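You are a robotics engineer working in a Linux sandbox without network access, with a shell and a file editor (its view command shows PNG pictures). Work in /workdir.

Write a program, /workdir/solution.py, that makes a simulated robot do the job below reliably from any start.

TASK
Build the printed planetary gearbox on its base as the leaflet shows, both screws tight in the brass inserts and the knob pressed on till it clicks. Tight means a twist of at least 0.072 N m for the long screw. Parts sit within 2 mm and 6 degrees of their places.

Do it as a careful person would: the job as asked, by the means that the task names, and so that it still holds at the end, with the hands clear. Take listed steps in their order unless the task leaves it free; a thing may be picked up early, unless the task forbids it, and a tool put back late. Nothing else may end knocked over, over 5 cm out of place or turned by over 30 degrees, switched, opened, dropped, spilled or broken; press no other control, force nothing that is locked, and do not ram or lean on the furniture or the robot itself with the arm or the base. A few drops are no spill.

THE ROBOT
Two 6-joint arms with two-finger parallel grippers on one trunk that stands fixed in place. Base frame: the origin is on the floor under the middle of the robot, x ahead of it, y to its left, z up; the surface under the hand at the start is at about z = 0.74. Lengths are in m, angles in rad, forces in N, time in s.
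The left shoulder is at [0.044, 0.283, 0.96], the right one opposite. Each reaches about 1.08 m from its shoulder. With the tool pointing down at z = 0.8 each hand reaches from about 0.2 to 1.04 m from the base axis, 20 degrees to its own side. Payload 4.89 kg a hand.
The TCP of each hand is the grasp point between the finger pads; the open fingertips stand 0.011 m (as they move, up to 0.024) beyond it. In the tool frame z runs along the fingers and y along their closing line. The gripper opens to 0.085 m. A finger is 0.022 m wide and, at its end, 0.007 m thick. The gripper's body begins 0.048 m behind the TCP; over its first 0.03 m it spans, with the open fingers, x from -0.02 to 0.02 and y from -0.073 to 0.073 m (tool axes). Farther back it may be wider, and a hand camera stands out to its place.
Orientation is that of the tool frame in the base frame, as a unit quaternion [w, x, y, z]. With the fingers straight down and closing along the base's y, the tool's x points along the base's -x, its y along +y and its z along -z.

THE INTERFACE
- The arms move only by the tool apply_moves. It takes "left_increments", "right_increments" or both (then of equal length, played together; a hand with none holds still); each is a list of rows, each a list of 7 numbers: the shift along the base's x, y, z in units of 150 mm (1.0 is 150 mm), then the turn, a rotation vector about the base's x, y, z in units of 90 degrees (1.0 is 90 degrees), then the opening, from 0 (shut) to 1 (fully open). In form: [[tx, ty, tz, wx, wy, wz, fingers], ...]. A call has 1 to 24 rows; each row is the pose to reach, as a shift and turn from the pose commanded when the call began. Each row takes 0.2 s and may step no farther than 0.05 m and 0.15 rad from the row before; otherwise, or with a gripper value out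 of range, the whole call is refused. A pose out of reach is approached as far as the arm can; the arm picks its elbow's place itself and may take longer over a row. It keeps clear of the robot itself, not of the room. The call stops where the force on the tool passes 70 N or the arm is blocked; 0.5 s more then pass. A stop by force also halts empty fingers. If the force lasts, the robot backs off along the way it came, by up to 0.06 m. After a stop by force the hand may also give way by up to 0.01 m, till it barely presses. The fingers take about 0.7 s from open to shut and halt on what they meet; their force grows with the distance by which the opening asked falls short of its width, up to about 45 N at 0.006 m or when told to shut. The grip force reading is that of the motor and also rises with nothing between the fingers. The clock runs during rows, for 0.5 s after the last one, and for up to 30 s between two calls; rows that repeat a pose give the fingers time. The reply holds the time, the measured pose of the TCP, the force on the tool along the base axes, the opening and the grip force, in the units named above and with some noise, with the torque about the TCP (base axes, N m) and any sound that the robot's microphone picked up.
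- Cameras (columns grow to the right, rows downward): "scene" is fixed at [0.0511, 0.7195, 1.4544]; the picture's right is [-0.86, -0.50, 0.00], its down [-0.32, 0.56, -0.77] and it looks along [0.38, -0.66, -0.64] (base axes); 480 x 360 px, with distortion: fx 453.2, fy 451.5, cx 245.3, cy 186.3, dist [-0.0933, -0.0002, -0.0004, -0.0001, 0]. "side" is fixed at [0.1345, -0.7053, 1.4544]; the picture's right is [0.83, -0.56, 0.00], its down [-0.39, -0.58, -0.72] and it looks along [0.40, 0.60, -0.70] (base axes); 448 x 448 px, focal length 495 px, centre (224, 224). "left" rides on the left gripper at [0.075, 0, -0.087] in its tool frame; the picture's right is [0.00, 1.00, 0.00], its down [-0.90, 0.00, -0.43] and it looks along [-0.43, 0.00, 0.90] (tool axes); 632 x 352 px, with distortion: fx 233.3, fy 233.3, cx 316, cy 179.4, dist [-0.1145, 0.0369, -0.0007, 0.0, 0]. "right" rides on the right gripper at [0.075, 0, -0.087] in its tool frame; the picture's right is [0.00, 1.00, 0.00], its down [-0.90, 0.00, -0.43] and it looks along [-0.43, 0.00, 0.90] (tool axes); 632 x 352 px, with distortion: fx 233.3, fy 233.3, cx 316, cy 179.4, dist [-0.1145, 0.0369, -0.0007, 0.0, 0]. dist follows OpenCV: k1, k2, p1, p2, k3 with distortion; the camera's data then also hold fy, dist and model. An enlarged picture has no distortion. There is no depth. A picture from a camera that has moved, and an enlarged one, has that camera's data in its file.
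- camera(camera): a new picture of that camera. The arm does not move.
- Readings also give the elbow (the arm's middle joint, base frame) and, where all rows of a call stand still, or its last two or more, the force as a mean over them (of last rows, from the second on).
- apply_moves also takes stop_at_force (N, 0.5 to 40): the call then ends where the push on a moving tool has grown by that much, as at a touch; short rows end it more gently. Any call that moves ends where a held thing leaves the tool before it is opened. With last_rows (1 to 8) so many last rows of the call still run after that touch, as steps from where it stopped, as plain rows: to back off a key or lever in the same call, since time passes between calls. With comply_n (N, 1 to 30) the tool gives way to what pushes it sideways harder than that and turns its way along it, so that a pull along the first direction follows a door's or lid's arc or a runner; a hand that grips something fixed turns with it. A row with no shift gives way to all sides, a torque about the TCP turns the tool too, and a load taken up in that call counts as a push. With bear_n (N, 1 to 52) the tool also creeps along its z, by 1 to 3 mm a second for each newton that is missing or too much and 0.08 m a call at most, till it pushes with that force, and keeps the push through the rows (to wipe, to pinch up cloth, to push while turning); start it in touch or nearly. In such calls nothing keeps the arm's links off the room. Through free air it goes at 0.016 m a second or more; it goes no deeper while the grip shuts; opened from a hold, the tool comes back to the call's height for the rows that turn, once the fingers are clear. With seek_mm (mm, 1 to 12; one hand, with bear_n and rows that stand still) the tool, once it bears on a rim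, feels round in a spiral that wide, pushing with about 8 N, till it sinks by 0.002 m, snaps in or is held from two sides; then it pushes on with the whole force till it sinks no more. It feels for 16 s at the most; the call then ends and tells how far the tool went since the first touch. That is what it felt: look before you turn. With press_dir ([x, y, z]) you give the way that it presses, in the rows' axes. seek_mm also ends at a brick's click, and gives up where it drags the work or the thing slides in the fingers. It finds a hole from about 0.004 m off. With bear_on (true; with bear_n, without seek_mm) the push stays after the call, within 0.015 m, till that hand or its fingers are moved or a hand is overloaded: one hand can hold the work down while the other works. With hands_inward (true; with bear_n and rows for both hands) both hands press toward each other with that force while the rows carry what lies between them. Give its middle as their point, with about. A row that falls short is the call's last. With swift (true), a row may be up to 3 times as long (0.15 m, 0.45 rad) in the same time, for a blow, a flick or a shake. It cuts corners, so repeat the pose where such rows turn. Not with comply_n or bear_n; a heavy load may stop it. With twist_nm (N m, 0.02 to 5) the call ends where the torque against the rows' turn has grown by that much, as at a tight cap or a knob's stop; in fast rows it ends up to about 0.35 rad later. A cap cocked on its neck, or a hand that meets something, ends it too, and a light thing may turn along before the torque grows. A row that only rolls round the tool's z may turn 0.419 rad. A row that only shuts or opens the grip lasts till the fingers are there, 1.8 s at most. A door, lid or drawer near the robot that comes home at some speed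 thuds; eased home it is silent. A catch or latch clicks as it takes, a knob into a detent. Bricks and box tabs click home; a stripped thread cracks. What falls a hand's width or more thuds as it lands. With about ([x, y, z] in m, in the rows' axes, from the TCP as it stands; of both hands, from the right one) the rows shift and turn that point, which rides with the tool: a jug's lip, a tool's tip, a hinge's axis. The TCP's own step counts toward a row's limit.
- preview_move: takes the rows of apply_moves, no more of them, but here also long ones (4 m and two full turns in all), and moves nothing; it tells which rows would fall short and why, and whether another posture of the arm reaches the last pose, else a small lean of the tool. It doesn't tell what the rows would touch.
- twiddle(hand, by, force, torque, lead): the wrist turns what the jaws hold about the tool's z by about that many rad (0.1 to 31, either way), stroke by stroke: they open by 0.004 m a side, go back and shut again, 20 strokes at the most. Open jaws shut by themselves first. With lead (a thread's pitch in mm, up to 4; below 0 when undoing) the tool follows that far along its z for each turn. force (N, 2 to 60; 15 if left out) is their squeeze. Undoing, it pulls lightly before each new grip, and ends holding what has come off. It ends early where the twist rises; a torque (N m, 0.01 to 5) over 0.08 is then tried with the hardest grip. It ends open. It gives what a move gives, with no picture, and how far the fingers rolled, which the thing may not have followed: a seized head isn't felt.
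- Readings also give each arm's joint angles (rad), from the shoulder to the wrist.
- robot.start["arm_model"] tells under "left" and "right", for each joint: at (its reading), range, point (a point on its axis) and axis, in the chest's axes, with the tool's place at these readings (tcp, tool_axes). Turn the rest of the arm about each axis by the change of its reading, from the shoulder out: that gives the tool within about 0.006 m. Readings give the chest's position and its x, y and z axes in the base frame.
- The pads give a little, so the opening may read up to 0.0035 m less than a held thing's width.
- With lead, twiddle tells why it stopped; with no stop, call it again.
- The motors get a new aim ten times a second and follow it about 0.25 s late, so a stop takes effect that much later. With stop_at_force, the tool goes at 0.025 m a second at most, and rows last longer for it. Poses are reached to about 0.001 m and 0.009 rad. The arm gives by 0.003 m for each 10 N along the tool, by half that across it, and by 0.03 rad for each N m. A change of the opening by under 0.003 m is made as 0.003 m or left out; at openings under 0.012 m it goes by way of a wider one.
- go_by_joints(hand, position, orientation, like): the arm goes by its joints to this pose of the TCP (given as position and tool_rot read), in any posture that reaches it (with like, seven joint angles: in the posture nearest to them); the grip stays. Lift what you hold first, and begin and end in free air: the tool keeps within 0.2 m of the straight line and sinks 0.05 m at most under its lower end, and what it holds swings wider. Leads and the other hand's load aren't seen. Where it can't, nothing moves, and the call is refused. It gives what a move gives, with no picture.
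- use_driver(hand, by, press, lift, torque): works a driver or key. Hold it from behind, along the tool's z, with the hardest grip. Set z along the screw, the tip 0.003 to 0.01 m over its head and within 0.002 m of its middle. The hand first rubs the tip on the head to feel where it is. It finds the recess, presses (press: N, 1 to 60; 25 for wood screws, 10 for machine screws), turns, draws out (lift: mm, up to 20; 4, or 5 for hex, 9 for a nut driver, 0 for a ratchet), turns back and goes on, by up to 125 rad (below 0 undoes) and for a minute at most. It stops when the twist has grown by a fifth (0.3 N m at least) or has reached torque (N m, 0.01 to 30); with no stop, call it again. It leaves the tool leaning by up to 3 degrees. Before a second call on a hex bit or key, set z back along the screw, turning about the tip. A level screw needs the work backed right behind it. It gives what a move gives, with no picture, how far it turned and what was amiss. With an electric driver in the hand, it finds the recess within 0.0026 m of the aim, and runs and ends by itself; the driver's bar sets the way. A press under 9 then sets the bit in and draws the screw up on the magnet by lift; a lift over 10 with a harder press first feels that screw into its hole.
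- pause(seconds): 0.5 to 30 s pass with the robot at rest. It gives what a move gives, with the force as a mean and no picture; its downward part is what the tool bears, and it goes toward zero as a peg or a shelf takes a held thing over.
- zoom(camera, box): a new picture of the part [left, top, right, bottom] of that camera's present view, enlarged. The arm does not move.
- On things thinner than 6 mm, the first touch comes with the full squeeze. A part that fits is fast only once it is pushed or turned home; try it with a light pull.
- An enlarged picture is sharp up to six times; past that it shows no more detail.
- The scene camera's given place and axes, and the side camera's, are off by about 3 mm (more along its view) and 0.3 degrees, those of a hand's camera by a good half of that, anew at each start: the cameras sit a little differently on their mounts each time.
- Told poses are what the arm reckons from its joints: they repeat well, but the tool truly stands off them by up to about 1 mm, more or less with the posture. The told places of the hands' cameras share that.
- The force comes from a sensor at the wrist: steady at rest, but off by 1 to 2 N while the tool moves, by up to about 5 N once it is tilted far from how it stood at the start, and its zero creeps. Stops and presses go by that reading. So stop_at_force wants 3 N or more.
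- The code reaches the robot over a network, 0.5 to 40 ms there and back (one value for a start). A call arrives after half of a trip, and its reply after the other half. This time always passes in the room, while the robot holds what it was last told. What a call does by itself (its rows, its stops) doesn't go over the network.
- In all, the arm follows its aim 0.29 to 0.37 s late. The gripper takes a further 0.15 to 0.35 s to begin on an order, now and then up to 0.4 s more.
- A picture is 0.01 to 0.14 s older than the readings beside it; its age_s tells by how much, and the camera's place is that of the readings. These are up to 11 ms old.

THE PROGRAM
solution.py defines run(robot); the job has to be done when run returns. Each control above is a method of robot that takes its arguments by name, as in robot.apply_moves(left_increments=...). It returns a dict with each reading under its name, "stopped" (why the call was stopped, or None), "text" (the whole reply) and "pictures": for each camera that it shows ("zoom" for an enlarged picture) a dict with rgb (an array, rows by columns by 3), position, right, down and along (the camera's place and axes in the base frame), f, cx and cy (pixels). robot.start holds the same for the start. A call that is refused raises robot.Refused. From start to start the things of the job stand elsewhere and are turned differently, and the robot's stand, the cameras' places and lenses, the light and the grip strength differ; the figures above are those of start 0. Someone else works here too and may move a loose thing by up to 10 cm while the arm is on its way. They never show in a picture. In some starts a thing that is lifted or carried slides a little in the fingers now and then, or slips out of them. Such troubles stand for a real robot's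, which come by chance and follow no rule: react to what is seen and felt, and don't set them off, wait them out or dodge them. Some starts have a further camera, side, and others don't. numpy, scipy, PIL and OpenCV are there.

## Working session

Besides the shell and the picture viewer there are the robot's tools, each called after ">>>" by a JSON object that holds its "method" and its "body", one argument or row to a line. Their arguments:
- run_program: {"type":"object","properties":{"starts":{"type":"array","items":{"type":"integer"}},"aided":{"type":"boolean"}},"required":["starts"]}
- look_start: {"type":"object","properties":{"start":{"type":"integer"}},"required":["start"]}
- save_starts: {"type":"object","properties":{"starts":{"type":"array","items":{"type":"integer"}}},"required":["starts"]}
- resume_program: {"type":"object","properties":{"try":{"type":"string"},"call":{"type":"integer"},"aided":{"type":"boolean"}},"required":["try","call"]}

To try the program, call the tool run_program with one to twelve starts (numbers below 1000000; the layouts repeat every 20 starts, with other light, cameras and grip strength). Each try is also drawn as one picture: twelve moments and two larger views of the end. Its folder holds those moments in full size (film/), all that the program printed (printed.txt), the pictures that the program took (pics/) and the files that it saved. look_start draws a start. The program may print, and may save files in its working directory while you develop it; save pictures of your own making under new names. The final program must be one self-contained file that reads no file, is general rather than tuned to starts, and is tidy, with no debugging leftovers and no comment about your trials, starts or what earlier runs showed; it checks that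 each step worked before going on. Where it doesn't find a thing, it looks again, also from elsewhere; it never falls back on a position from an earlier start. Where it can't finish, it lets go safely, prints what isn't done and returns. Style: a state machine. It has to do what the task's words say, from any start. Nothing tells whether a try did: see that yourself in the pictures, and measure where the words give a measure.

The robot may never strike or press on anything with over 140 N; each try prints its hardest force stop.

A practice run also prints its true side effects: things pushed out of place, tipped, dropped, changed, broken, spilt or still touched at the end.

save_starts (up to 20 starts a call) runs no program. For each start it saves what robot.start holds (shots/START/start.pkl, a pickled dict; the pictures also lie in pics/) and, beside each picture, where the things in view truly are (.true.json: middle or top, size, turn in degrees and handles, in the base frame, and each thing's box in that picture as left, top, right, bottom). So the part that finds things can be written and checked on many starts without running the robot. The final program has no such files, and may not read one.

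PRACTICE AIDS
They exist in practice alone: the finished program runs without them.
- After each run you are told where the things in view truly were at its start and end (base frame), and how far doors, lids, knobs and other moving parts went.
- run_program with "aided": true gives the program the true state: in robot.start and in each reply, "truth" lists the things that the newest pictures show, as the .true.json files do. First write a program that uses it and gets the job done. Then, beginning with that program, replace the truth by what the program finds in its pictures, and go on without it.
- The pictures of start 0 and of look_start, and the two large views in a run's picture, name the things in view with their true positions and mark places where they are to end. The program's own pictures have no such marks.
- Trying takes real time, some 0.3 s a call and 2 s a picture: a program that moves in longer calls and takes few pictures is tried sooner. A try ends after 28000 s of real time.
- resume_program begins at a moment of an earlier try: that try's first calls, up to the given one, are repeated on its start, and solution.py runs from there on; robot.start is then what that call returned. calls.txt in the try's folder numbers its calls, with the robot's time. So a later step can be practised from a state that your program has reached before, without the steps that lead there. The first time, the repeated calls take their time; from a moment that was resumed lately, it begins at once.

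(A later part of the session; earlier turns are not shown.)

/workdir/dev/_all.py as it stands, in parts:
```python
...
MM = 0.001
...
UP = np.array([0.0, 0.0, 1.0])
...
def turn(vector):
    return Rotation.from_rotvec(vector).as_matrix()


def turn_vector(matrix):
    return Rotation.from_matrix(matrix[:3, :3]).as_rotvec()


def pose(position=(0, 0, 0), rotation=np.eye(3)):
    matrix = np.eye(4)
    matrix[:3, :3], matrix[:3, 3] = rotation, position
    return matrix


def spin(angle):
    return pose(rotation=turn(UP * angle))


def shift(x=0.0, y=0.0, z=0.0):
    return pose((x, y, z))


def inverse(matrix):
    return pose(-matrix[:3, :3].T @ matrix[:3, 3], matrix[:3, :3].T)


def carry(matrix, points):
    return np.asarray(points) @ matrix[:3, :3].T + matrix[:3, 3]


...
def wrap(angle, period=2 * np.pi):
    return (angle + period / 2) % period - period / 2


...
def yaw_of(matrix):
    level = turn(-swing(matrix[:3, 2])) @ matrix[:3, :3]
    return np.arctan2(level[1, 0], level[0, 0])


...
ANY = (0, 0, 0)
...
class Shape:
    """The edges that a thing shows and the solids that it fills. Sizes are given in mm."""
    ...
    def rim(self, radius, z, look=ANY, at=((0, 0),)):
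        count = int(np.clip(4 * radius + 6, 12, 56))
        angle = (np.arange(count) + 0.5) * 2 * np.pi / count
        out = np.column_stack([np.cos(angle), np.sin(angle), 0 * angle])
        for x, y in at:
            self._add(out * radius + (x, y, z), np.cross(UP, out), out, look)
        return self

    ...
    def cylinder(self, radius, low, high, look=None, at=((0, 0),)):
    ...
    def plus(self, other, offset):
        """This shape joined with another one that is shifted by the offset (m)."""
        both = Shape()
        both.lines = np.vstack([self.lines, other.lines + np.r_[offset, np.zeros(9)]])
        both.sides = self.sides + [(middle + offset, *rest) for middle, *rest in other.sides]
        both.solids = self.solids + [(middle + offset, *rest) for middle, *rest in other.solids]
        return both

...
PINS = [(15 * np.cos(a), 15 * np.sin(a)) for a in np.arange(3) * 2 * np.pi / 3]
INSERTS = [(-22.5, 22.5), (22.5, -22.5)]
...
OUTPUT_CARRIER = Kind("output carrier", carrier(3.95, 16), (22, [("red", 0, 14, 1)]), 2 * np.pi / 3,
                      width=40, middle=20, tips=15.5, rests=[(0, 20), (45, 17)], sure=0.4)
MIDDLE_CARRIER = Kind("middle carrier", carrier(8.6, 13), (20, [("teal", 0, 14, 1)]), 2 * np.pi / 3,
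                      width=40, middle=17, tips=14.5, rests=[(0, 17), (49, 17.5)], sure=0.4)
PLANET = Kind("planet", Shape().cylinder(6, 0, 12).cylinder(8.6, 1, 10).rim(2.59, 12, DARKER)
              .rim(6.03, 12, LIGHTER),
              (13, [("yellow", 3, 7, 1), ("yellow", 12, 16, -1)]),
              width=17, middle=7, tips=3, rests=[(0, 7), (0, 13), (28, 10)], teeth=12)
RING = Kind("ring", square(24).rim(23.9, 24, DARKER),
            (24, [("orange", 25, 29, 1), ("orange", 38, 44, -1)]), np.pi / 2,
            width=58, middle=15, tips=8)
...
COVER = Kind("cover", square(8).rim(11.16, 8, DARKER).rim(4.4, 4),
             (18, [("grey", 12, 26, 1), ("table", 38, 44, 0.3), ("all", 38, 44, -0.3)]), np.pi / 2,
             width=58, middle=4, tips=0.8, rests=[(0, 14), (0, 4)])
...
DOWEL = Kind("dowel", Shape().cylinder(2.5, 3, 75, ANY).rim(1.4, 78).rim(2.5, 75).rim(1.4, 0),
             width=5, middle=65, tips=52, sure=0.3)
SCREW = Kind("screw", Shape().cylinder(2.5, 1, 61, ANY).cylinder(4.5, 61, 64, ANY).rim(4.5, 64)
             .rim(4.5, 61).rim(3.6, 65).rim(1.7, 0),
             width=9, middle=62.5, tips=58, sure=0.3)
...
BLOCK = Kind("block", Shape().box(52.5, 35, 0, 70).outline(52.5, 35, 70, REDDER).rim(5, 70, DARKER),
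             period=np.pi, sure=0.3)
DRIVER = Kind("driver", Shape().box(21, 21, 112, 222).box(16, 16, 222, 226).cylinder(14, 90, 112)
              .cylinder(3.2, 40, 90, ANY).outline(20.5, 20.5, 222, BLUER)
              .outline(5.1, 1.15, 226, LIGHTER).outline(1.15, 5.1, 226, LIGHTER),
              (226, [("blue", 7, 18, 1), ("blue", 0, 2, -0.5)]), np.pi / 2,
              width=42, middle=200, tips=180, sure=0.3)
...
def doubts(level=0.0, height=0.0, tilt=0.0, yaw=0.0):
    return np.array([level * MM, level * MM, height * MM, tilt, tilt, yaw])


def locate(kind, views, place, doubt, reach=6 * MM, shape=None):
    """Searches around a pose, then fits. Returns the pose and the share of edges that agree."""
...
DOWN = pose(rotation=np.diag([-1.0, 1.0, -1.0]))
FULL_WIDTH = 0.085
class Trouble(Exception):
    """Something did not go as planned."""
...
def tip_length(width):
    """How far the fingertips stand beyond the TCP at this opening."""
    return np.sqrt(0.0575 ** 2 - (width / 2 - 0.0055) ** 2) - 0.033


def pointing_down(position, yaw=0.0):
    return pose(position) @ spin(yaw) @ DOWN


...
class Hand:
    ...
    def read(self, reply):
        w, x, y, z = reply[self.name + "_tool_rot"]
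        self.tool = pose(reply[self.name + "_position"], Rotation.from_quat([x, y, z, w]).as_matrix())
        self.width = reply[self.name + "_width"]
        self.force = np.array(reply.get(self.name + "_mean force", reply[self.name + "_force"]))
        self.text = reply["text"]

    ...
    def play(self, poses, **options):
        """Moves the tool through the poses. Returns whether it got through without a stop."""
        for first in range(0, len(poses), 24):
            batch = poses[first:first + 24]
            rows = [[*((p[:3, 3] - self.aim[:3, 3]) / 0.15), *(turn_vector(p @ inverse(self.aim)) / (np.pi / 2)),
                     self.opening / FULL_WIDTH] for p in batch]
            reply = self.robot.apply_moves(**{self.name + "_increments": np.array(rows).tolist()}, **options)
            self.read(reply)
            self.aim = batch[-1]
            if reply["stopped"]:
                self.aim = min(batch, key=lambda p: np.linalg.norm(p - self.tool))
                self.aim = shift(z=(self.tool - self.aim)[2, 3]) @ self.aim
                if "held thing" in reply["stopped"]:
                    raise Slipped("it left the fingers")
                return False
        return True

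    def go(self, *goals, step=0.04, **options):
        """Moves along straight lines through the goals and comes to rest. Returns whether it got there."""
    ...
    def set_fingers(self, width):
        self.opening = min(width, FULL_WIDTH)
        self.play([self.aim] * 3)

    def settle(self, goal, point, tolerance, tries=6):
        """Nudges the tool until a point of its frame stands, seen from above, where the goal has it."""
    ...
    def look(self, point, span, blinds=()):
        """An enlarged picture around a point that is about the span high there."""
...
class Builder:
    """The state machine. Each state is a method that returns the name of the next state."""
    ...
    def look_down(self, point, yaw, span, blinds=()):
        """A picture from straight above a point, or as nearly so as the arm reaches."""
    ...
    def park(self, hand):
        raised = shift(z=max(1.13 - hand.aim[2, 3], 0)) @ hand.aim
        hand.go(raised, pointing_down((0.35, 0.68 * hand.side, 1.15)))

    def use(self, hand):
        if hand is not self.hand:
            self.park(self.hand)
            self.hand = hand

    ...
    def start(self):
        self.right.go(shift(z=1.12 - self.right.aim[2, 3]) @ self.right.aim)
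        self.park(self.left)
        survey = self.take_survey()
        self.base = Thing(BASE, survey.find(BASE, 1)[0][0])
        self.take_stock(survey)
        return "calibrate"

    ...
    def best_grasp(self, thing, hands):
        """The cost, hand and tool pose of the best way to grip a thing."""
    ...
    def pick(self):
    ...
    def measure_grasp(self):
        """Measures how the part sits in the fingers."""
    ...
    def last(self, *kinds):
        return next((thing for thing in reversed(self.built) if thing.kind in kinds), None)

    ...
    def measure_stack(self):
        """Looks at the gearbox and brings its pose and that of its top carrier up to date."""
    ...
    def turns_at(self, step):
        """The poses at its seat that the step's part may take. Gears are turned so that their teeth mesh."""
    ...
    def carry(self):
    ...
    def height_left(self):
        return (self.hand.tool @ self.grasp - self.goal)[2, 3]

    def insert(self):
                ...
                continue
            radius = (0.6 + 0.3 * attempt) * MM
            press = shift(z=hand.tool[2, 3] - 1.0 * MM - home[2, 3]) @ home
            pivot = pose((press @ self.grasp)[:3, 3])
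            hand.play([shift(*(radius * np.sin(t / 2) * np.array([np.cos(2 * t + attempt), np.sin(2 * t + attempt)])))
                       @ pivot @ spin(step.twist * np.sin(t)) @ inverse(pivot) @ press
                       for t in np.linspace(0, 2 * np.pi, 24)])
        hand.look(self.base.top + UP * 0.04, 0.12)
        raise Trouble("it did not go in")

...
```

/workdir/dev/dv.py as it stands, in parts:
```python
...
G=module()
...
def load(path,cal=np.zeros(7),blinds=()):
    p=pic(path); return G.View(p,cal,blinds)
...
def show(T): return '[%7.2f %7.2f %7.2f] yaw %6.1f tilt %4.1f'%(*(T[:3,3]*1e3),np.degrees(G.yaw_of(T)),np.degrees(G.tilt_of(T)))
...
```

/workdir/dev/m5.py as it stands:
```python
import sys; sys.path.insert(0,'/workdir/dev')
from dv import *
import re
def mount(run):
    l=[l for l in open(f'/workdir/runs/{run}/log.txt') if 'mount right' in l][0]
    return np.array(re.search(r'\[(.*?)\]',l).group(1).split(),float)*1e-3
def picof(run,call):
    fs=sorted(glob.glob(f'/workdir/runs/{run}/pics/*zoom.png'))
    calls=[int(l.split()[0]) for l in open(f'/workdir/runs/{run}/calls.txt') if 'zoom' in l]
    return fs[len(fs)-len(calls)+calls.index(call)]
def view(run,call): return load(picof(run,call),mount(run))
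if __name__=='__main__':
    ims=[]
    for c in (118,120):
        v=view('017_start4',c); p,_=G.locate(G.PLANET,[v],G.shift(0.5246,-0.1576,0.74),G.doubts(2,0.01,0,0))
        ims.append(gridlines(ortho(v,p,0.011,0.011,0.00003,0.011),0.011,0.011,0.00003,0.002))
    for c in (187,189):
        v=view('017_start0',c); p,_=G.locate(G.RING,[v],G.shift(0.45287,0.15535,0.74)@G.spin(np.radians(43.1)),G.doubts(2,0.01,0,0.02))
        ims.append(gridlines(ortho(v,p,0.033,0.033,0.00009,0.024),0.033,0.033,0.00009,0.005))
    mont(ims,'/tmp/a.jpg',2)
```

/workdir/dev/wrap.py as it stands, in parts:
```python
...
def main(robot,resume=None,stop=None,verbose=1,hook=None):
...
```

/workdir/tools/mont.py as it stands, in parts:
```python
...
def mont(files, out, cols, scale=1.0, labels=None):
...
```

View /workdir/v/a.jpg

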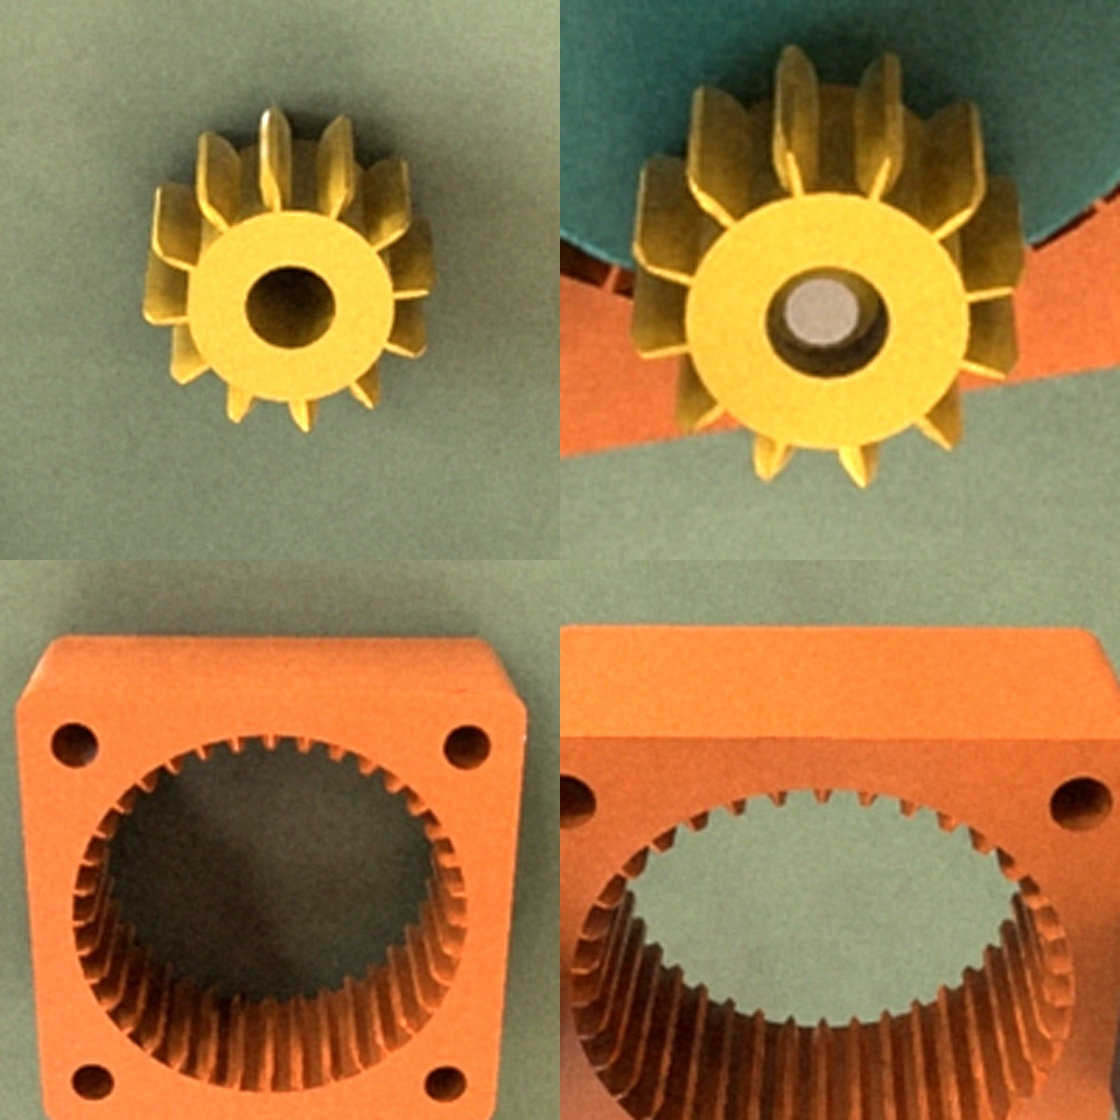

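```bash
cd /workdir; cat > /tmp/q.py <<'E'
import sys; sys.path.insert(0,'/workdir/dev')
from m5 import *
ims=[];L=[]
for r,c in (('2',462),('2',472),('2',476),('2',486),('2',511),('8',447),('8',455),('8',478)):
    im=cv2.imread(picof('018_start'+r,c)); ims.append(im); L.append(r+':'+str(c))
mont(ims,'/workdir/v/a.jpg',2,0.9,L)
E
python3 /tmp/q.py; grep "right_position\|twiddle" runs/018_start2/log.txt | tail -9 | cut -c1-100; python3 -c "
import pickle;d=pickle.load(open('shots/0/start.pkl','rb'));import pprint;pprint.pprint(d['arm_model']['right'],width=200)"
```

```text
right_position: [0.4106, -0.0892, 0.8505]
      #481 twiddle: fingers rolled: 12.514 | strokes: 7
right_position: [0.4551, -0.0439, 0.8534]
      #482 twiddle: fingers rolled: 12.566 | strokes: 7
right_position: [0.4558, -0.0433, 0.8526]
      #483 twiddle: fingers rolled: 11.153 | strokes: 6
right_position: [0.4561, -0.0429, 0.8508]
      #484 twiddle: fingers rolled: 14.992 | strokes: 6
right_position: [0.4579, -0.0433, 0.8505]
{'at': [-0.07034, 0.3721, 0.0, 1.42332, 1.79542, 1.57097, -0.07016],
 'axis': [[0.0, 0.0, 1.0], [0.0702, 0.9975, 0.0], [0.0, 0.0, 0.0], [0.0702, 0.9975, 0.0], [-0.0702, -0.9975, 0.0], [-0.9975, 0.0702, 0.0001], [-0.0001, -0.0002, -1.0]],
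 'point': [[0.06, -0.42, 0.0], [0.0697, -0.2823, 0.0], [0.0697, -0.2823, 0.0], [0.2147, -0.4239, 0.3959], [0.5959, -0.4507, 0.3085], [0.6048, -0.324, 0.3085], [0.7045, -0.3311, 0.2085]],
 'range': [[-2.96706, 2.96706], [-1.65806, 1.95477], [0.0, 0.0], [0.03491, 2.86234], [-1.15192, 4.76475], [-2.96706, 2.96706], [-3.05433, 3.05433]],
 'slides': [False, False, False, False, False, False, False],
 'tcp': [0.7045, -0.3311, 0.0665],
 'tool_axes': [[-1.0, 0.0002, 0.0001], [0.0002, 1.0, -0.0002], [-0.0001, -0.0002, -1.0]]}
```

View /workdir/v/a.jpg

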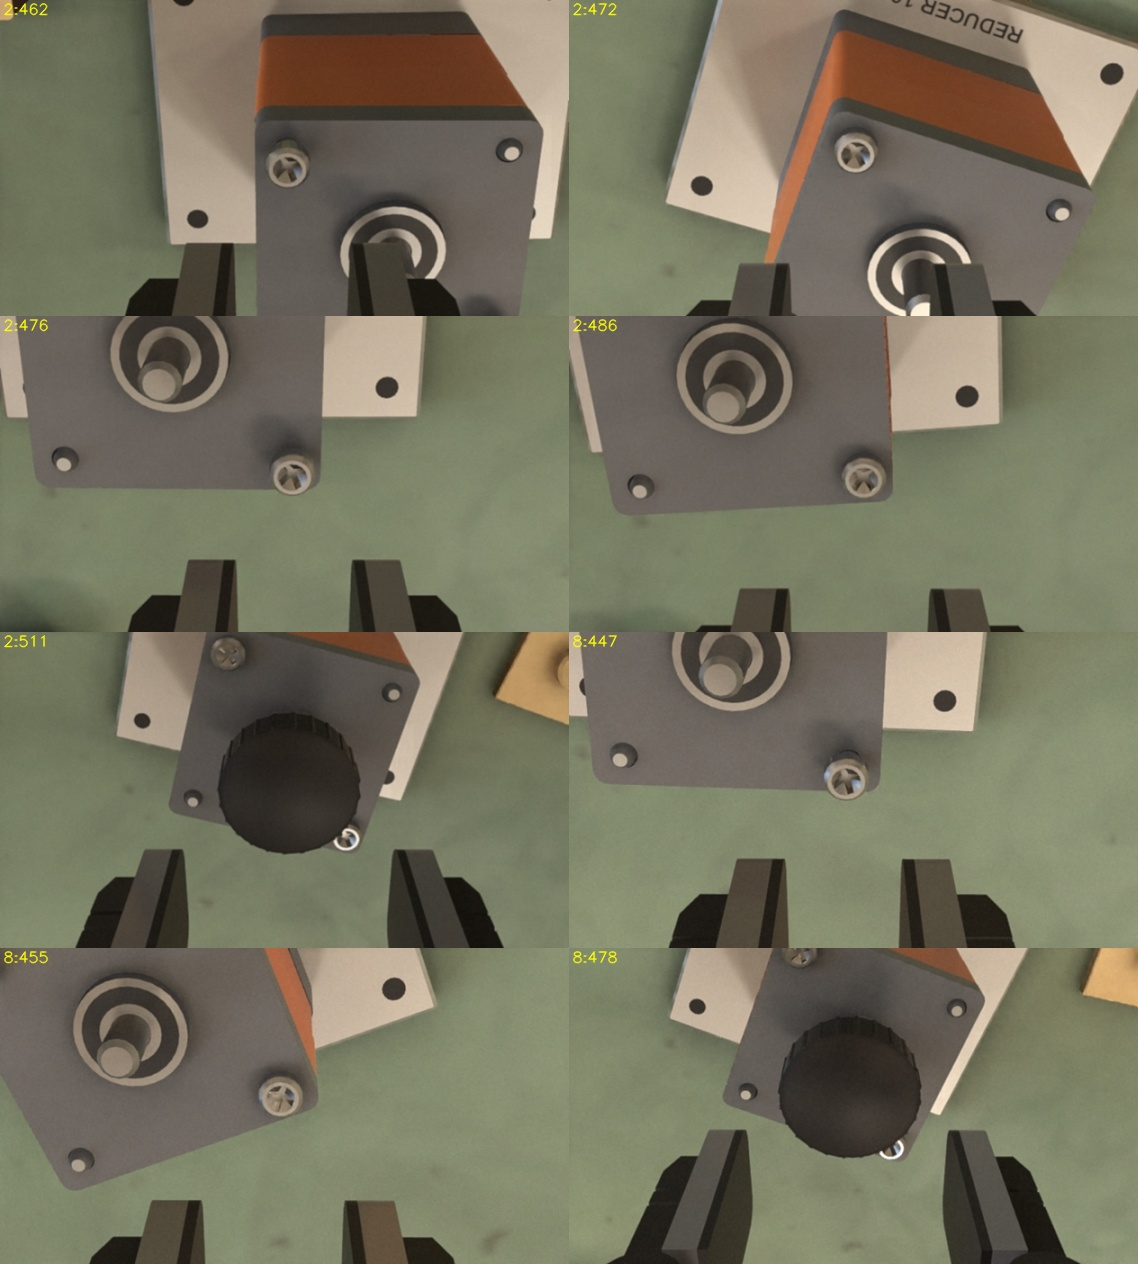

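```bash
cd /workdir; cat > dev/exp19.py <<'E'
import sys, os, json, re; sys.path.insert(0,'/workdir/dev')
import wrap; from dv import G, np, show
from gearbox import *
START=int(os.getcwd().split('start')[-1])
def reachmap(robot):
    B=G.Builder(robot); out=[]
    B.right.go(shift(z=1.12-B.right.aim[2,3])@B.right.aim); B.park(B.left)
    first=True
    for hand in (B.right,B.left):
        B.use(hand); s=hand.side
        hand.go(pointing_down((0.45,0.25*s,1.12)))
        def prev(poses):
            rows=[[*((p[:3,3]-hand.aim[:3,3])/0.15),*(turn_vector(p@inverse(hand.aim))/(np.pi/2)),1] for p in poses]
            r=robot.preview_move(**{hand.name+'_increments':np.array(rows).tolist()}); return r
        for z in ((0.77,0.87,1.0,1.12) if s<0 else (0.87,)):
            for x in (0.15,0.2,0.25,0.3,0.35,0.42,0.5,0.6):
                ps=[pointing_down((x,s*(0.7-0.05*k),z)) for k in range(24)]
                r=prev(ps)
                if first: print({k:v for k,v in r.items() if k!='text'}); first=False
                out.append(dict(hand=hand.name,poses=[p.tolist() for p in ps],text=r['text']))
        if s<0:
          for x,y in ((0.3,-0.1),(0.45,0.0),(0.45,-0.25),(0.3,0.1)):
            for yaw in (0,0.8,1.57,-0.8,-1.57,2.5):
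              for sign in (1,-1):
                ps=[pose((x,y,0.77))@spin(yaw)@pose(rotation=turn([0,sign*k*0.1,0]))@DOWN for k in range(14)]
                r=prev(ps); out.append(dict(hand=hand.name,poses=[p.tolist() for p in ps],text=r['text']))
    json.dump(out,open('reach.json','w'))
def torque(B,n=4):
    v=[B.robot.pause(seconds=0.5)[B.hand.name+'_torque'][2] for _ in range(n)]
    return np.round(v,3)
def roll(B,angle,lead=0.8e-3,**o):
    hand=B.hand; n=int(np.ceil(abs(angle)/0.4)); a0=hand.aim
    ps=[shift(z=lead*angle*k/n/2/np.pi)@a0@spin(-angle*k/n) for k in range(1,n+1)]
    rows=[[*((p[:3,3]-a0[:3,3])/0.15),*(-a0[:3,2]*angle*k/n/(np.pi/2)),hand.opening/FULL_WIDTH] for k,p in enumerate(ps,1)]
    r=B.robot.apply_moves(**{hand.name+'_increments':np.array(rows+rows[-1:]).tolist()},**o); hand.read(r)
    hand.aim=ps[-1] if not r['stopped'] else hand.tool
    print('   roll',round(angle,2),show(hand.tool@DOWN),hand.force,r[hand.name+'_torque'],'w',hand.width,r[hand.name+'_finger_force'],r['stopped'],'t',r['t'])
    return r['stopped']
def over_screw(B):
    hand=B.hand
    screw=[t for t in B.built if t.kind is SCREW][INSERTS.index(B.step.spot)]
    hand.opening=0.017
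    view=B.look_down(screw.top,0,0.06)
    hand.go(pointing_down(screw.top+UP*0.07,0))
    view2=hand.look(screw.top,0.06)
    place,share=G.locate(SCREW,[view,view2],screw.place,doubts(1,5,0.01,0),2*MM,Shape().cylinder(4.5,61,64,ANY).rim(4.5,64).rim(3.6,65))
    return screw,place
def strokes(B):
    hand=B.hand; screw,place=over_screw(B)
    tool=pointing_down((*place[:2,3],0.8305+tip_length(0.009)),0)
    hand.go(shift(z=0.008)@tool); hand.settle(shift(z=0.008)@tool,UP*0.024,0.3*MM)
    hand.go(shift(z=-0.008)@hand.aim,step=2*MM,stop_at_force=5)
    roll(B,2.0,0); print('zero',torque(B))
    for k in range(14):
        hand.set_fingers(0)
        stop=roll(B,-3.6,twist_nm=0.05)
        if stop: break
        hand.set_fingers(0.016)
        back=3.6
        roll(B,back,0)
        if hand.tool[2,3]-tip_length(0.009)<0.8268: hand.go(shift(z=0.0005)@hand.aim)
    print('held',torque(B))
    hand.set_fingers(0.016); print('zero',torque(B))
    hand.go(pointing_down(hand.aim[:3,3],0.8)); print('zero',torque(B))
    hand.set_fingers(0); print('gripped',torque(B))
    for k in range(10): roll(B,-0.07,0); print(torque(B,3))
    for k in range(3): roll(B,-0.3,0); print(torque(B,3))
    hand.set_fingers(0.016); print('zero',torque(B))
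    hand.set_fingers(0); print('gripped',torque(B))
    for k in range(8): roll(B,0.05,0); print(torque(B,3))
    hand.set_fingers(0.016); print('zero',torque(B))
    r=B.robot.twiddle(hand=hand.name,by=6,force=30,torque=0.2,lead=0.8); hand.read(r); hand.aim=hand.tool
    hand.opening=0.02; hand.go(shift(z=0.06)@hand.aim,step=0.02); hand.look(screw.top,0.06)
def driver(B):
    hand=B.hand; screw,place=over_screw(B)
    B.part=B.fixtures[DRIVER]; _,h,B.approach=B.best_grasp(B.part,[hand]); print(show(B.approach@DOWN))
    G.Builder.pick(B); home=hand.tool@B.grasp
    hand.go(shift(z=0.05)@hand.aim); held=hand.tool@B.grasp
    hand.look(carry(held,UP*0.04),0.08); hand.look(carry(held,UP*0.2),0.12); hand.look(B.fixtures[BLOCK].top,0.12)
    goal=shift(*place[:2,3],0.86)@spin(yaw_of(held))@inverse(B.grasp)
    hand.go(shift(z=goal[2,3]-hand.aim[2,3]+0.02)@hand.aim,shift(z=0.02)@goal,goal,step=0.025)
    hand.look(screw.top,0.06)
    hand.go(shift(z=-0.09)@hand.aim,step=2.5*MM,stop_at_force=4)
    print('touch',show(hand.tool@B.grasp)); hand.go(shift(z=0.006)@hand.tool); hand.look(screw.top,0.06)
    for k in range(2):
        r=B.robot.use_driver(hand=hand.name,by=60,press=10,lift=4,torque=0.15); hand.read(r); hand.aim=hand.tool
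        print(r['text']); hand.look(screw.top,0.06)
    hand.go(shift(z=0.05)@hand.aim); hand.look(screw.top,0.06)
    top=home@inverse(B.grasp)
    hand.go(shift(z=hand.aim[2,3]-top[2,3])@top,top,step=0.025)
    hand.go(shift(z=-0.08)@top,step=3*MM,stop_at_force=6); hand.set_fingers(0.06); B.grasp=None
    hand.go(shift(z=0.08)@hand.aim)
def screws(robot,second):
    S=G.STEPS; keep=[s for s in S if s.kind in (DOWEL,RING,COVER,SCREW,DRIVER)]
    def hook(B,state):
        take=G.Builder.take_stock
        def ts(self,survey): take(self,survey); S[:]=keep
        G.Builder.take_stock=ts
        def tighten(self):
            (strokes if self.step.spot==INSERTS[0] else second)(self); self.index+=1; return 'choose'
        G.Builder.tighten=tighten
    wrap.main(robot,hook=hook)
def rings(robot):
    def core(B):
        B.measure_grasp(); B.measure_stack()
        top=B.last(OUTPUT_CARRIER,MIDDLE_CARRIER); shape=top.kind.shape
        for pin in range(3): shape=shape.plus(PLANET.shape,np.r_[PINS[pin],0]*MM+UP*(top.kind.height-11*MM))
        view=B.hand.look(top.top,0.07,[(B.part.kind.shape,B.hand.tool@B.grasp)])
        top.place,share=G.locate(top.kind,[view],top.place,doubts(2,0.1,0.002,0.5),2*MM,shape)
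        print('    carrier offset',(top.place-B.base.place)[:2,3]*1e3,'yaw',np.degrees(yaw_of(inverse(B.base.place)@top.place)))
        return top
    old=G.Builder.insert
    def insert(B):
        if B.step.kind is not RING: return old(B)
        hand,step=B.hand,B.step; hover=hand.aim; gate=(23 if step.seat<0.04 else 20)*MM
        plan=[0.5,0.8,1.1,1.1,1.4,0]; k=0; failed=False
        for trial in range(11):
            top=core(B); B.goal=min(B.turns_at(step),key=lambda g:np.linalg.norm(g-B.goal))
            r=0 if failed else plan[k]; a=yaw_of(top.place)+k*2*np.pi/3+np.pi
            if not failed: k+=1
            t0=B.goal@inverse(B.grasp); above=shift(z=step.entry+3*MM)@t0
            hand.go(above,step=0.02); hand.settle(above,B.grasp[:3,3],0.4*MM)
            for i in range(3):
                if hand.go(shift(z=gate+3*MM-step.entry-3*MM)@above,step=2.5*MM,stop_at_force=5): break
                hand.go(shift(z=0.003)@hand.tool)
            off=np.r_[(top.place-B.goal)[:2,3]+r*MM*np.array([np.cos(a),np.sin(a)]),gate+2.5*MM]
            hand.go(shift(*off)@t0); hand.settle(shift(*off)@t0,B.grasp[:3,3],0.25*MM,4)
            rel=lambda:carry(inverse(top.place),(hand.tool@B.grasp)[:3,3])[:2]*1e3
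            e0=rel(); start=hand.aim; hand.go(shift(z=-3.5*MM)@start,step=1*MM); e1=rel(); f1=hand.force[2]
            ok=hand.go(shift(z=-10*MM)@start,step=1*MM,stop_at_force=3)
            print('  TRIAL r',r,'rel',e0,e1,rel(),'F',f1,hand.force[2],'below top %.1f'%((gate-B.height_left())*1e3),'OK' if ok else 'BLOCKED')
            failed=not ok
            if ok and k>=len(plan):
                hand.go(shift(z=-gate)@hand.aim,step=2*MM,stop_at_force=5); print('   left',B.height_left()*1e3); return 'release'
            hand.go(shift(z=step.entry+5*MM-B.height_left())@hand.aim,step=5*MM); hand.go(hover,step=0.02)
        raise Trouble('it did not go in')
    G.Builder.insert=insert
    wrap.main(robot,stop=lambda B,name:B.step.kind is COVER)
def run(robot):
    if START==10: reachmap(robot)
    elif START==0: screws(robot,driver)
    elif START==20: screws(robot,strokes)
    else: rings(robot)
E
cat > solution.py <<'E'
import sys; sys.path.insert(0,'/workdir/dev')
import exp19
def run(robot):
    exp19.run(robot)
E
cd /tmp && mkdir -p x_start0 && cd x_start0 && python3 -c "
import sys; sys.path.insert(0,'/workdir/dev'); import exp19; print('ok')"
```

```text
ok
```

>>> {"method": "run_program", "body": {
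  "starts": [10,0,20,2,8,4]
}}

```text
start 10: the program ran to its end; ended at 16 s after 93 calls; force stops 0; side effects: none; picture: runs/019_start10/film.png
truly, at the start (base frame, m): gearbox base middle [0.435, 0.02, 0.755], turned -178.0 degrees; planet gear middle [0.371, 0.322, 0.746], turned 119.0 degrees; planet gear middle [0.315, 0.246, 0.752], turned -108.0 degrees; planet gear middle [0.344, 0.012, 0.746], turned 47.0 degrees; planet gear middle [0.243, 0.09, 0.746], turned 118.0 degrees; planet gear middle [0.518, 0.123, 0.746], turned -146.0 degrees; planet gear middle [0.434, 0.192, 0.746], turned 54.0 degrees; ball bearing middle [0.302, 0.107, 0.756], turned -90.0 degrees; ball bearing middle [0.358, 0.107, 0.756], turned -90.0 degrees; output carrier middle [0.268, -0.075, 0.757], turned 58.0 degrees; middle carrier middle [0.283, -0.362, 0.756], turned -80.0 degrees; sun gear middle [0.386, -0.095, 0.761], turned 162.0 degrees; dowel pin middle [0.358, -0.167, 0.785], turned -91.0 degrees; dowel pin middle [0.357, -0.202, 0.785], turned -91.0 degrees; ring gear middle [0.513, 0.236, 0.752], turned -125.0 degrees; ring gear middle [0.26, 0.309, 0.752], turned -174.0 degrees
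truly, at the end (base frame, m): gearbox base middle [0.435, 0.02, 0.755], turned -178.0 degrees; planet gear middle [0.371, 0.322, 0.746], turned 119.0 degrees; planet gear middle [0.315, 0.246, 0.752], turned -108.0 degrees; planet gear middle [0.344, 0.012, 0.746], turned 47.0 degrees; planet gear middle [0.243, 0.09, 0.746], turned 118.0 degrees; planet gear middle [0.518, 0.123, 0.746], turned -146.0 degrees; planet gear middle [0.434, 0.192, 0.746], turned 54.0 degrees; ball bearing middle [0.302, 0.107, 0.756], turned -90.0 degrees; ball bearing middle [0.358, 0.107, 0.756], turned -90.0 degrees; output carrier middle [0.268, -0.075, 0.757], turned 58.0 degrees; middle carrier middle [0.283, -0.362, 0.756], turned -80.0 degrees; sun gear middle [0.386, -0.095, 0.761], turned 162.0 degrees; dowel pin middle [0.358, -0.167, 0.785], turned -91.0 degrees; dowel pin middle [0.357, -0.202, 0.785], turned -91.0 degrees; ring gear middle [0.513, 0.236, 0.752], turned -125.0 degrees; ring gear middle [0.26, 0.309, 0.752], turned -174.0 degrees
{'stopped': None, 'right hand would fall short': "row 2, 3, 4, 5, 6, 7, 8, 9, 10, 11, 12, 13, 14, 15, 16, 17, 18, 19, 20, 21, 22, 23, 24 (row 2: the arm would meet the robot's body; short by 0.028 m and 0.0 rad; no clear posture reaches the last pose from here)", 'pictures': {}}

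start 0: the program crashed; ended at 0 s after 0 calls; force stops 0; side effects: none; picture: runs/019_start0/film.png
truly, at the start (base frame, m): gearbox base middle [0.396, -0.002, 0.755], turned -109.0 degrees; planet gear middle [0.419, 0.369, 0.746], turned -156.0 degrees; planet gear middle [0.328, 0.325, 0.746], turned -124.0 degrees; planet gear middle [0.216, 0.142, 0.746], turned -154.0 degrees; planet gear middle [0.554, -0.005, 0.746], turned -128.0 degrees; planet gear middle [0.492, -0.028, 0.746], turned -65.0 degrees; planet gear middle [0.237, -0.007, 0.746], turned 8.0 degrees; ball bearing middle [0.302, 0.107, 0.756], turned -90.0 degrees; ball bearing middle [0.358, 0.107, 0.756], turned -90.0 degrees; output carrier middle [0.256, -0.088, 0.757], turned 56.0 degrees; middle carrier middle [0.532, -0.257, 0.756], turned -15.0 degrees; sun gear middle [0.454, -0.277, 0.761], turned -143.0 degrees; dowel pin middle [0.321, -0.17, 0.785], turned -81.0 degrees; dowel pin middle [0.326, -0.204, 0.785], turned -81.0 degrees; ring gear middle [0.454, 0.155, 0.752], turned 43.0 degrees; ring gear middle [0.516, 0.252, 0.752], turned -31.0 degrees
truly, at the end (base frame, m): gearbox base middle [0.396, -0.002, 0.755], turned -109.0 degrees; planet gear middle [0.419, 0.369, 0.746], turned -156.0 degrees; planet gear middle [0.328, 0.325, 0.746], turned -124.0 degrees; planet gear middle [0.216, 0.142, 0.746], turned -154.0 degrees; planet gear middle [0.554, -0.005, 0.746], turned -128.0 degrees; planet gear middle [0.492, -0.028, 0.746], turned -65.0 degrees; planet gear middle [0.237, -0.007, 0.746], turned 8.0 degrees; ball bearing middle [0.302, 0.107, 0.756], turned -90.0 degrees; ball bearing middle [0.358, 0.107, 0.756], turned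 -90.0 degrees; output carrier middle [0.256, -0.088, 0.757], turned 56.0 degrees; middle carrier middle [0.532, -0.257, 0.756], turned -15.0 degrees; sun gear middle [0.454, -0.277, 0.761], turned -143.0 degrees; dowel pin middle [0.321, -0.17, 0.785], turned -81.0 degrees; dowel pin middle [0.326, -0.204, 0.785], turned -81.0 degrees; ring gear middle [0.454, 0.155, 0.752], turned 43.0 degrees; ring gear middle [0.516, 0.252, 0.752], turned -31.0 degrees
Traceback (most recent call last):
  File "solution.py", line 4, in run
    exp19.run(robot)
    ~~~~~~~~~^^^^^^^
  File "/workdir/dev/exp19.py", line 141, in run
    elif START==0: screws(robot,driver)
                   ~~~~~~^^^^^^^^^^^^^^
  File "/workdir/dev/exp19.py", line 102, in screws
    wrap.main(robot,hook=hook)
    ^^^^^^^^^
AttributeError: 'function' object has no attribute 'main'

start 20: the program crashed; ended at 0 s after 0 calls; force stops 0; side effects: none; picture: runs/019_start20/film.png
truly, at the start (base frame, m): gearbox base middle [0.396, -0.002, 0.755], turned -109.0 degrees; planet gear middle [0.419, 0.369, 0.746], turned -156.0 degrees; planet gear middle [0.328, 0.325, 0.746], turned -124.0 degrees; planet gear middle [0.216, 0.142, 0.746], turned -154.0 degrees; planet gear middle [0.554, -0.005, 0.746], turned -128.0 degrees; planet gear middle [0.492, -0.028, 0.746], turned -65.0 degrees; planet gear middle [0.237, -0.007, 0.746], turned 8.0 degrees; ball bearing middle [0.302, 0.107, 0.756], turned -90.0 degrees; ball bearing middle [0.358, 0.107, 0.756], turned -90.0 degrees; output carrier middle [0.256, -0.088, 0.757], turned 56.0 degrees; middle carrier middle [0.532, -0.257, 0.756], turned -15.0 degrees; sun gear middle [0.454, -0.277, 0.761], turned -143.0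 degrees; dowel pin middle [0.326, -0.204, 0.785], turned -81.0 degrees; ring gear middle [0.454, 0.155, 0.752], turned 43.0 degrees; ring gear middle [0.516, 0.252, 0.752], turned -31.0 degrees; gearbox cover middle [0.413, -0.166, 0.754], turned -108.0 degrees
truly, at the end (base frame, m): gearbox base middle [0.396, -0.002, 0.755], turned -109.0 degrees; planet gear middle [0.419, 0.369, 0.746], turned -156.0 degrees; planet gear middle [0.328, 0.325, 0.746], turned -124.0 degrees; planet gear middle [0.216, 0.142, 0.746], turned -154.0 degrees; planet gear middle [0.554, -0.005, 0.746], turned -128.0 degrees; planet gear middle [0.492, -0.028, 0.746], turned -65.0 degrees; planet gear middle [0.237, -0.007, 0.746], turned 8.0 degrees; ball bearing middle [0.302, 0.107, 0.756], turned -90.0 degrees; ball bearing middle [0.358, 0.107, 0.756], turned -90.0 degrees; output carrier middle [0.256, -0.088, 0.757], turned 56.0 degrees; middle carrier middle [0.532, -0.257, 0.756], turned -15.0 degrees; sun gear middle [0.454, -0.277, 0.761], turned -143.0 degrees; dowel pin middle [0.326, -0.204, 0.785], turned -81.0 degrees; ring gear middle [0.454, 0.155, 0.752], turned 43.0 degrees; ring gear middle [0.516, 0.252, 0.752], turned -31.0 degrees; gearbox cover middle [0.413, -0.166, 0.754], turned -108.0 degrees
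Traceback (most recent call last):
  File "solution.py", line 4, in run
    exp19.run(robot)
    ~~~~~~~~~^^^^^^^
  File "/workdir/dev/exp19.py", line 142, in run
    elif START==20: screws(robot,strokes)
                    ~~~~~~^^^^^^^^^^^^^^^
  File "/workdir/dev/exp19.py", line 102, in screws
    wrap.main(robot,hook=hook)
    ^^^^^^^^^
AttributeError: 'function' object has no attribute 'main'

start 2: the program crashed; ended at 0 s after 0 calls; force stops 0; side effects: none; picture: runs/019_start2/film.png
truly, at the start (base frame, m): gearbox base middle [0.434, -0.063, 0.755], turned -88.0 degrees; planet gear middle [0.507, 0.213, 0.746], turned -85.0 degrees; planet gear middle [0.546, -0.03, 0.746], turned -20.0 degrees; planet gear middle [0.351, -0.083, 0.746], turned 0.0 degrees; planet gear middle [0.389, 0.114, 0.752], turned -167.0 degrees; planet gear middle [0.284, 0.005, 0.746], turned -84.0 degrees; planet gear middle [0.496, 0.263, 0.746], turned -11.0 degrees; ball bearing middle [0.355, 0.047, 0.756], turned -96.0 degrees; ball bearing middle [0.41, 0.04, 0.756], turned -96.0 degrees; output carrier middle [0.601, -0.045, 0.757], turned 56.0 degrees; middle carrier middle [0.303, -0.044, 0.756], turned 179.0 degrees; sun gear middle [0.435, -0.289, 0.761], turned -51.0 degrees; dowel pin middle [0.386, -0.171, 0.785], turned -90.0 degrees; dowel pin middle [0.387, -0.206, 0.785], turned -90.0 degrees; ring gear middle [0.545, 0.039, 0.752], turned 86.0 degrees; ring gear middle [0.306, 0.261, 0.752], turned -33.0 degrees
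truly, at the end (base frame, m): gearbox base middle [0.434, -0.063, 0.755], turned -88.0 degrees; planet gear middle [0.507, 0.213, 0.746], turned -85.0 degrees; planet gear middle [0.546, -0.03, 0.746], turned -20.0 degrees; planet gear middle [0.351, -0.083, 0.746], turned 0.0 degrees; planet gear middle [0.389, 0.114, 0.752], turned -167.0 degrees; planet gear middle [0.284, 0.005, 0.746], turned -84.0 degrees; planet gear middle [0.496, 0.263, 0.746], turned -11.0 degrees; ball bearing middle [0.355, 0.047, 0.756], turned -96.0 degrees; ball bearing middle [0.41, 0.04, 0.756], turned -96.0 degrees; output carrier middle [0.601, -0.045, 0.757], turned 56.0 degrees; middle carrier middle [0.303, -0.044, 0.756], turned 179.0 degrees; sun gear middle [0.435, -0.289, 0.761], turned -51.0 degrees; dowel pin middle [0.386, -0.171, 0.785], turned -90.0 degrees; dowel pin middle [0.387, -0.206, 0.785], turned -90.0 degrees; ring gear middle [0.545, 0.039, 0.752], turned 86.0 degrees; ring gear middle [0.306, 0.261, 0.752], turned -33.0 degrees
Traceback (most recent call last):
  File "solution.py", line 4, in run
    exp19.run(robot)
    ~~~~~~~~~^^^^^^^
  File "/workdir/dev/exp19.py", line 143, in run
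    else: rings(robot)
          ~~~~~^^^^^^^
  File "/workdir/dev/exp19.py", line 138, in rings
    wrap.main(robot,stop=lambda B,name:B.step.kind is COVER)
    ^^^^^^^^^
AttributeError: 'function' object has no attribute 'main'

start 8: the program crashed; ended at 0 s after 0 calls; force stops 0; side effects: none; picture: runs/019_start8/film.png
truly, at the start (base frame, m): gearbox base middle [0.45, -0.008, 0.755], turned -92.0 degrees; planet gear middle [0.477, 0.283, 0.746], turned -167.0 degrees; planet gear middle [0.56, 0.15, 0.746], turned 43.0 degrees; planet gear middle [0.476, 0.108, 0.746], turned 99.0 degrees; planet gear middle [0.517, 0.101, 0.746], turned -70.0 degrees; planet gear middle [0.362, -0.088, 0.746], turned 126.0 degrees; planet gear middle [0.327, 0.282, 0.746], turned 75.0 degrees; ball bearing middle [0.35, 0.096, 0.756], turned -84.0 degrees; ball bearing middle [0.406, 0.102, 0.756], turned -84.0 degrees; output carrier middle [0.307, -0.1, 0.757], turned 87.0 degrees; middle carrier middle [0.591, -0.083, 0.756], turned -29.0 degrees; sun gear middle [0.594, -0.22, 0.761], turned -110.0 degrees; dowel pin middle [0.434, -0.174, 0.785], turned -94.0 degrees; dowel pin middle [0.432, -0.209, 0.785], turned -94.0 degrees; ring gear middle [0.565, 0.012, 0.752], turned -86.0 degrees; ring gear middle [0.543, 0.222, 0.752], turned 9.0 degrees
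truly, at the end (base frame, m): gearbox base middle [0.45, -0.008, 0.755], turned -92.0 degrees; planet gear middle [0.477, 0.283, 0.746], turned -167.0 degrees; planet gear middle [0.56, 0.15, 0.746], turned 43.0 degrees; planet gear middle [0.476, 0.108, 0.746], turned 99.0 degrees; planet gear middle [0.517, 0.101, 0.746], turned -70.0 degrees; planet gear middle [0.362, -0.088, 0.746], turned 126.0 degrees; planet gear middle [0.327, 0.282, 0.746], turned 75.0 degrees; ball bearing middle [0.35, 0.096, 0.756], turned -84.0 degrees; ball bearing middle [0.406, 0.102, 0.756], turned -84.0 degrees; output carrier middle [0.307, -0.1, 0.757], turned 87.0 degrees; middle carrier middle [0.591, -0.083, 0.756], turned -29.0 degrees; sun gear middle [0.594, -0.22, 0.761], turned -110.0 degrees; dowel pin middle [0.434, -0.174, 0.785], turned -94.0 degrees; dowel pin middle [0.432, -0.209, 0.785], turned -94.0 degrees; ring gear middle [0.565, 0.012, 0.752], turned -86.0 degrees; ring gear middle [0.543, 0.222, 0.752], turned 9.0 degrees
Traceback (most recent call last):
  File "solution.py", line 4, in run
    exp19.run(robot)
    ~~~~~~~~~^^^^^^^
  File "/workdir/dev/exp19.py", line 143, in run
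    else: rings(robot)
          ~~~~~^^^^^^^
  File "/workdir/dev/exp19.py", line 138, in rings
    wrap.main(robot,stop=lambda B,name:B.step.kind is COVER)
    ^^^^^^^^^
AttributeError: 'function' object has no attribute 'main'

start 4: the program crashed; ended at 0 s after 0 calls; force stops 0; side effects: none; picture: runs/019_start4/film.png
truly, at the start (base frame, m): gearbox base middle [0.411, -0.112, 0.755], turned -105.0 degrees; planet gear middle [0.283, 0.167, 0.746], turned -50.0 degrees; planet gear middle [0.25, 0.116, 0.746], turned -132.0 degrees; planet gear middle [0.226, -0.17, 0.746], turned -67.0 degrees; planet gear middle [0.254, 0.019, 0.746], turned 42.0 degrees; planet gear middle [0.216, -0.042, 0.746], turned 132.0 degrees; planet gear middle [0.525, -0.158, 0.746], turned -52.0 degrees; ball bearing middle [0.338, -0.004, 0.756], turned -89.0 degrees; ball bearing middle [0.394, -0.003, 0.756], turned -89.0 degrees; output carrier middle [0.309, -0.161, 0.757], turned 171.0 degrees; middle carrier middle [0.285, -0.085, 0.756], turned 8.0 degrees; sun gear middle [0.421, -0.333, 0.761], turned -167.0 degrees; dowel pin middle [0.36, -0.25, 0.785], turned -90.0 degrees; dowel pin middle [0.36, -0.285, 0.785], turned -90.0 degrees; ring gear middle [0.491, 0.026, 0.752], turned 62.0 degrees; ring gear middle [0.453, 0.2, 0.752], turned -16.0 degrees
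truly, at the end (base frame, m): gearbox base middle [0.411, -0.112, 0.755], turned -105.0 degrees; planet gear middle [0.283, 0.167, 0.746], turned -50.0 degrees; planet gear middle [0.25, 0.116, 0.746], turned -132.0 degrees; planet gear middle [0.226, -0.17, 0.746], turned -67.0 degrees; planet gear middle [0.254, 0.019, 0.746], turned 42.0 degrees; planet gear middle [0.216, -0.042, 0.746], turned 132.0 degrees; planet gear middle [0.525, -0.158, 0.746], turned -52.0 degrees; ball bearing middle [0.338, -0.004, 0.756], turned -89.0 degrees; ball bearing middle [0.394, -0.003, 0.756], turned -89.0 degrees; output carrier middle [0.309, -0.161, 0.757], turned 171.0 degrees; middle carrier middle [0.285, -0.085, 0.756], turned 8.0 degrees; sun gear middle [0.421, -0.333, 0.761], turned -167.0 degrees; dowel pin middle [0.36, -0.25, 0.785], turned -90.0 degrees; dowel pin middle [0.36, -0.285, 0.785], turned -90.0 degrees; ring gear middle [0.491, 0.026, 0.752], turned 62.0 degrees; ring gear middle [0.453, 0.2, 0.752], turned -16.0 degrees
Traceback (most recent call last):
  File "solution.py", line 4, in run
    exp19.run(robot)
    ~~~~~~~~~^^^^^^^
  File "/workdir/dev/exp19.py", line 143, in run
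    else: rings(robot)
          ~~~~~^^^^^^^
  File "/workdir/dev/exp19.py", line 138, in rings
    wrap.main(robot,stop=lambda B,name:B.step.kind is COVER)
    ^^^^^^^^^
AttributeError: 'function' object has no attribute 'main'
```

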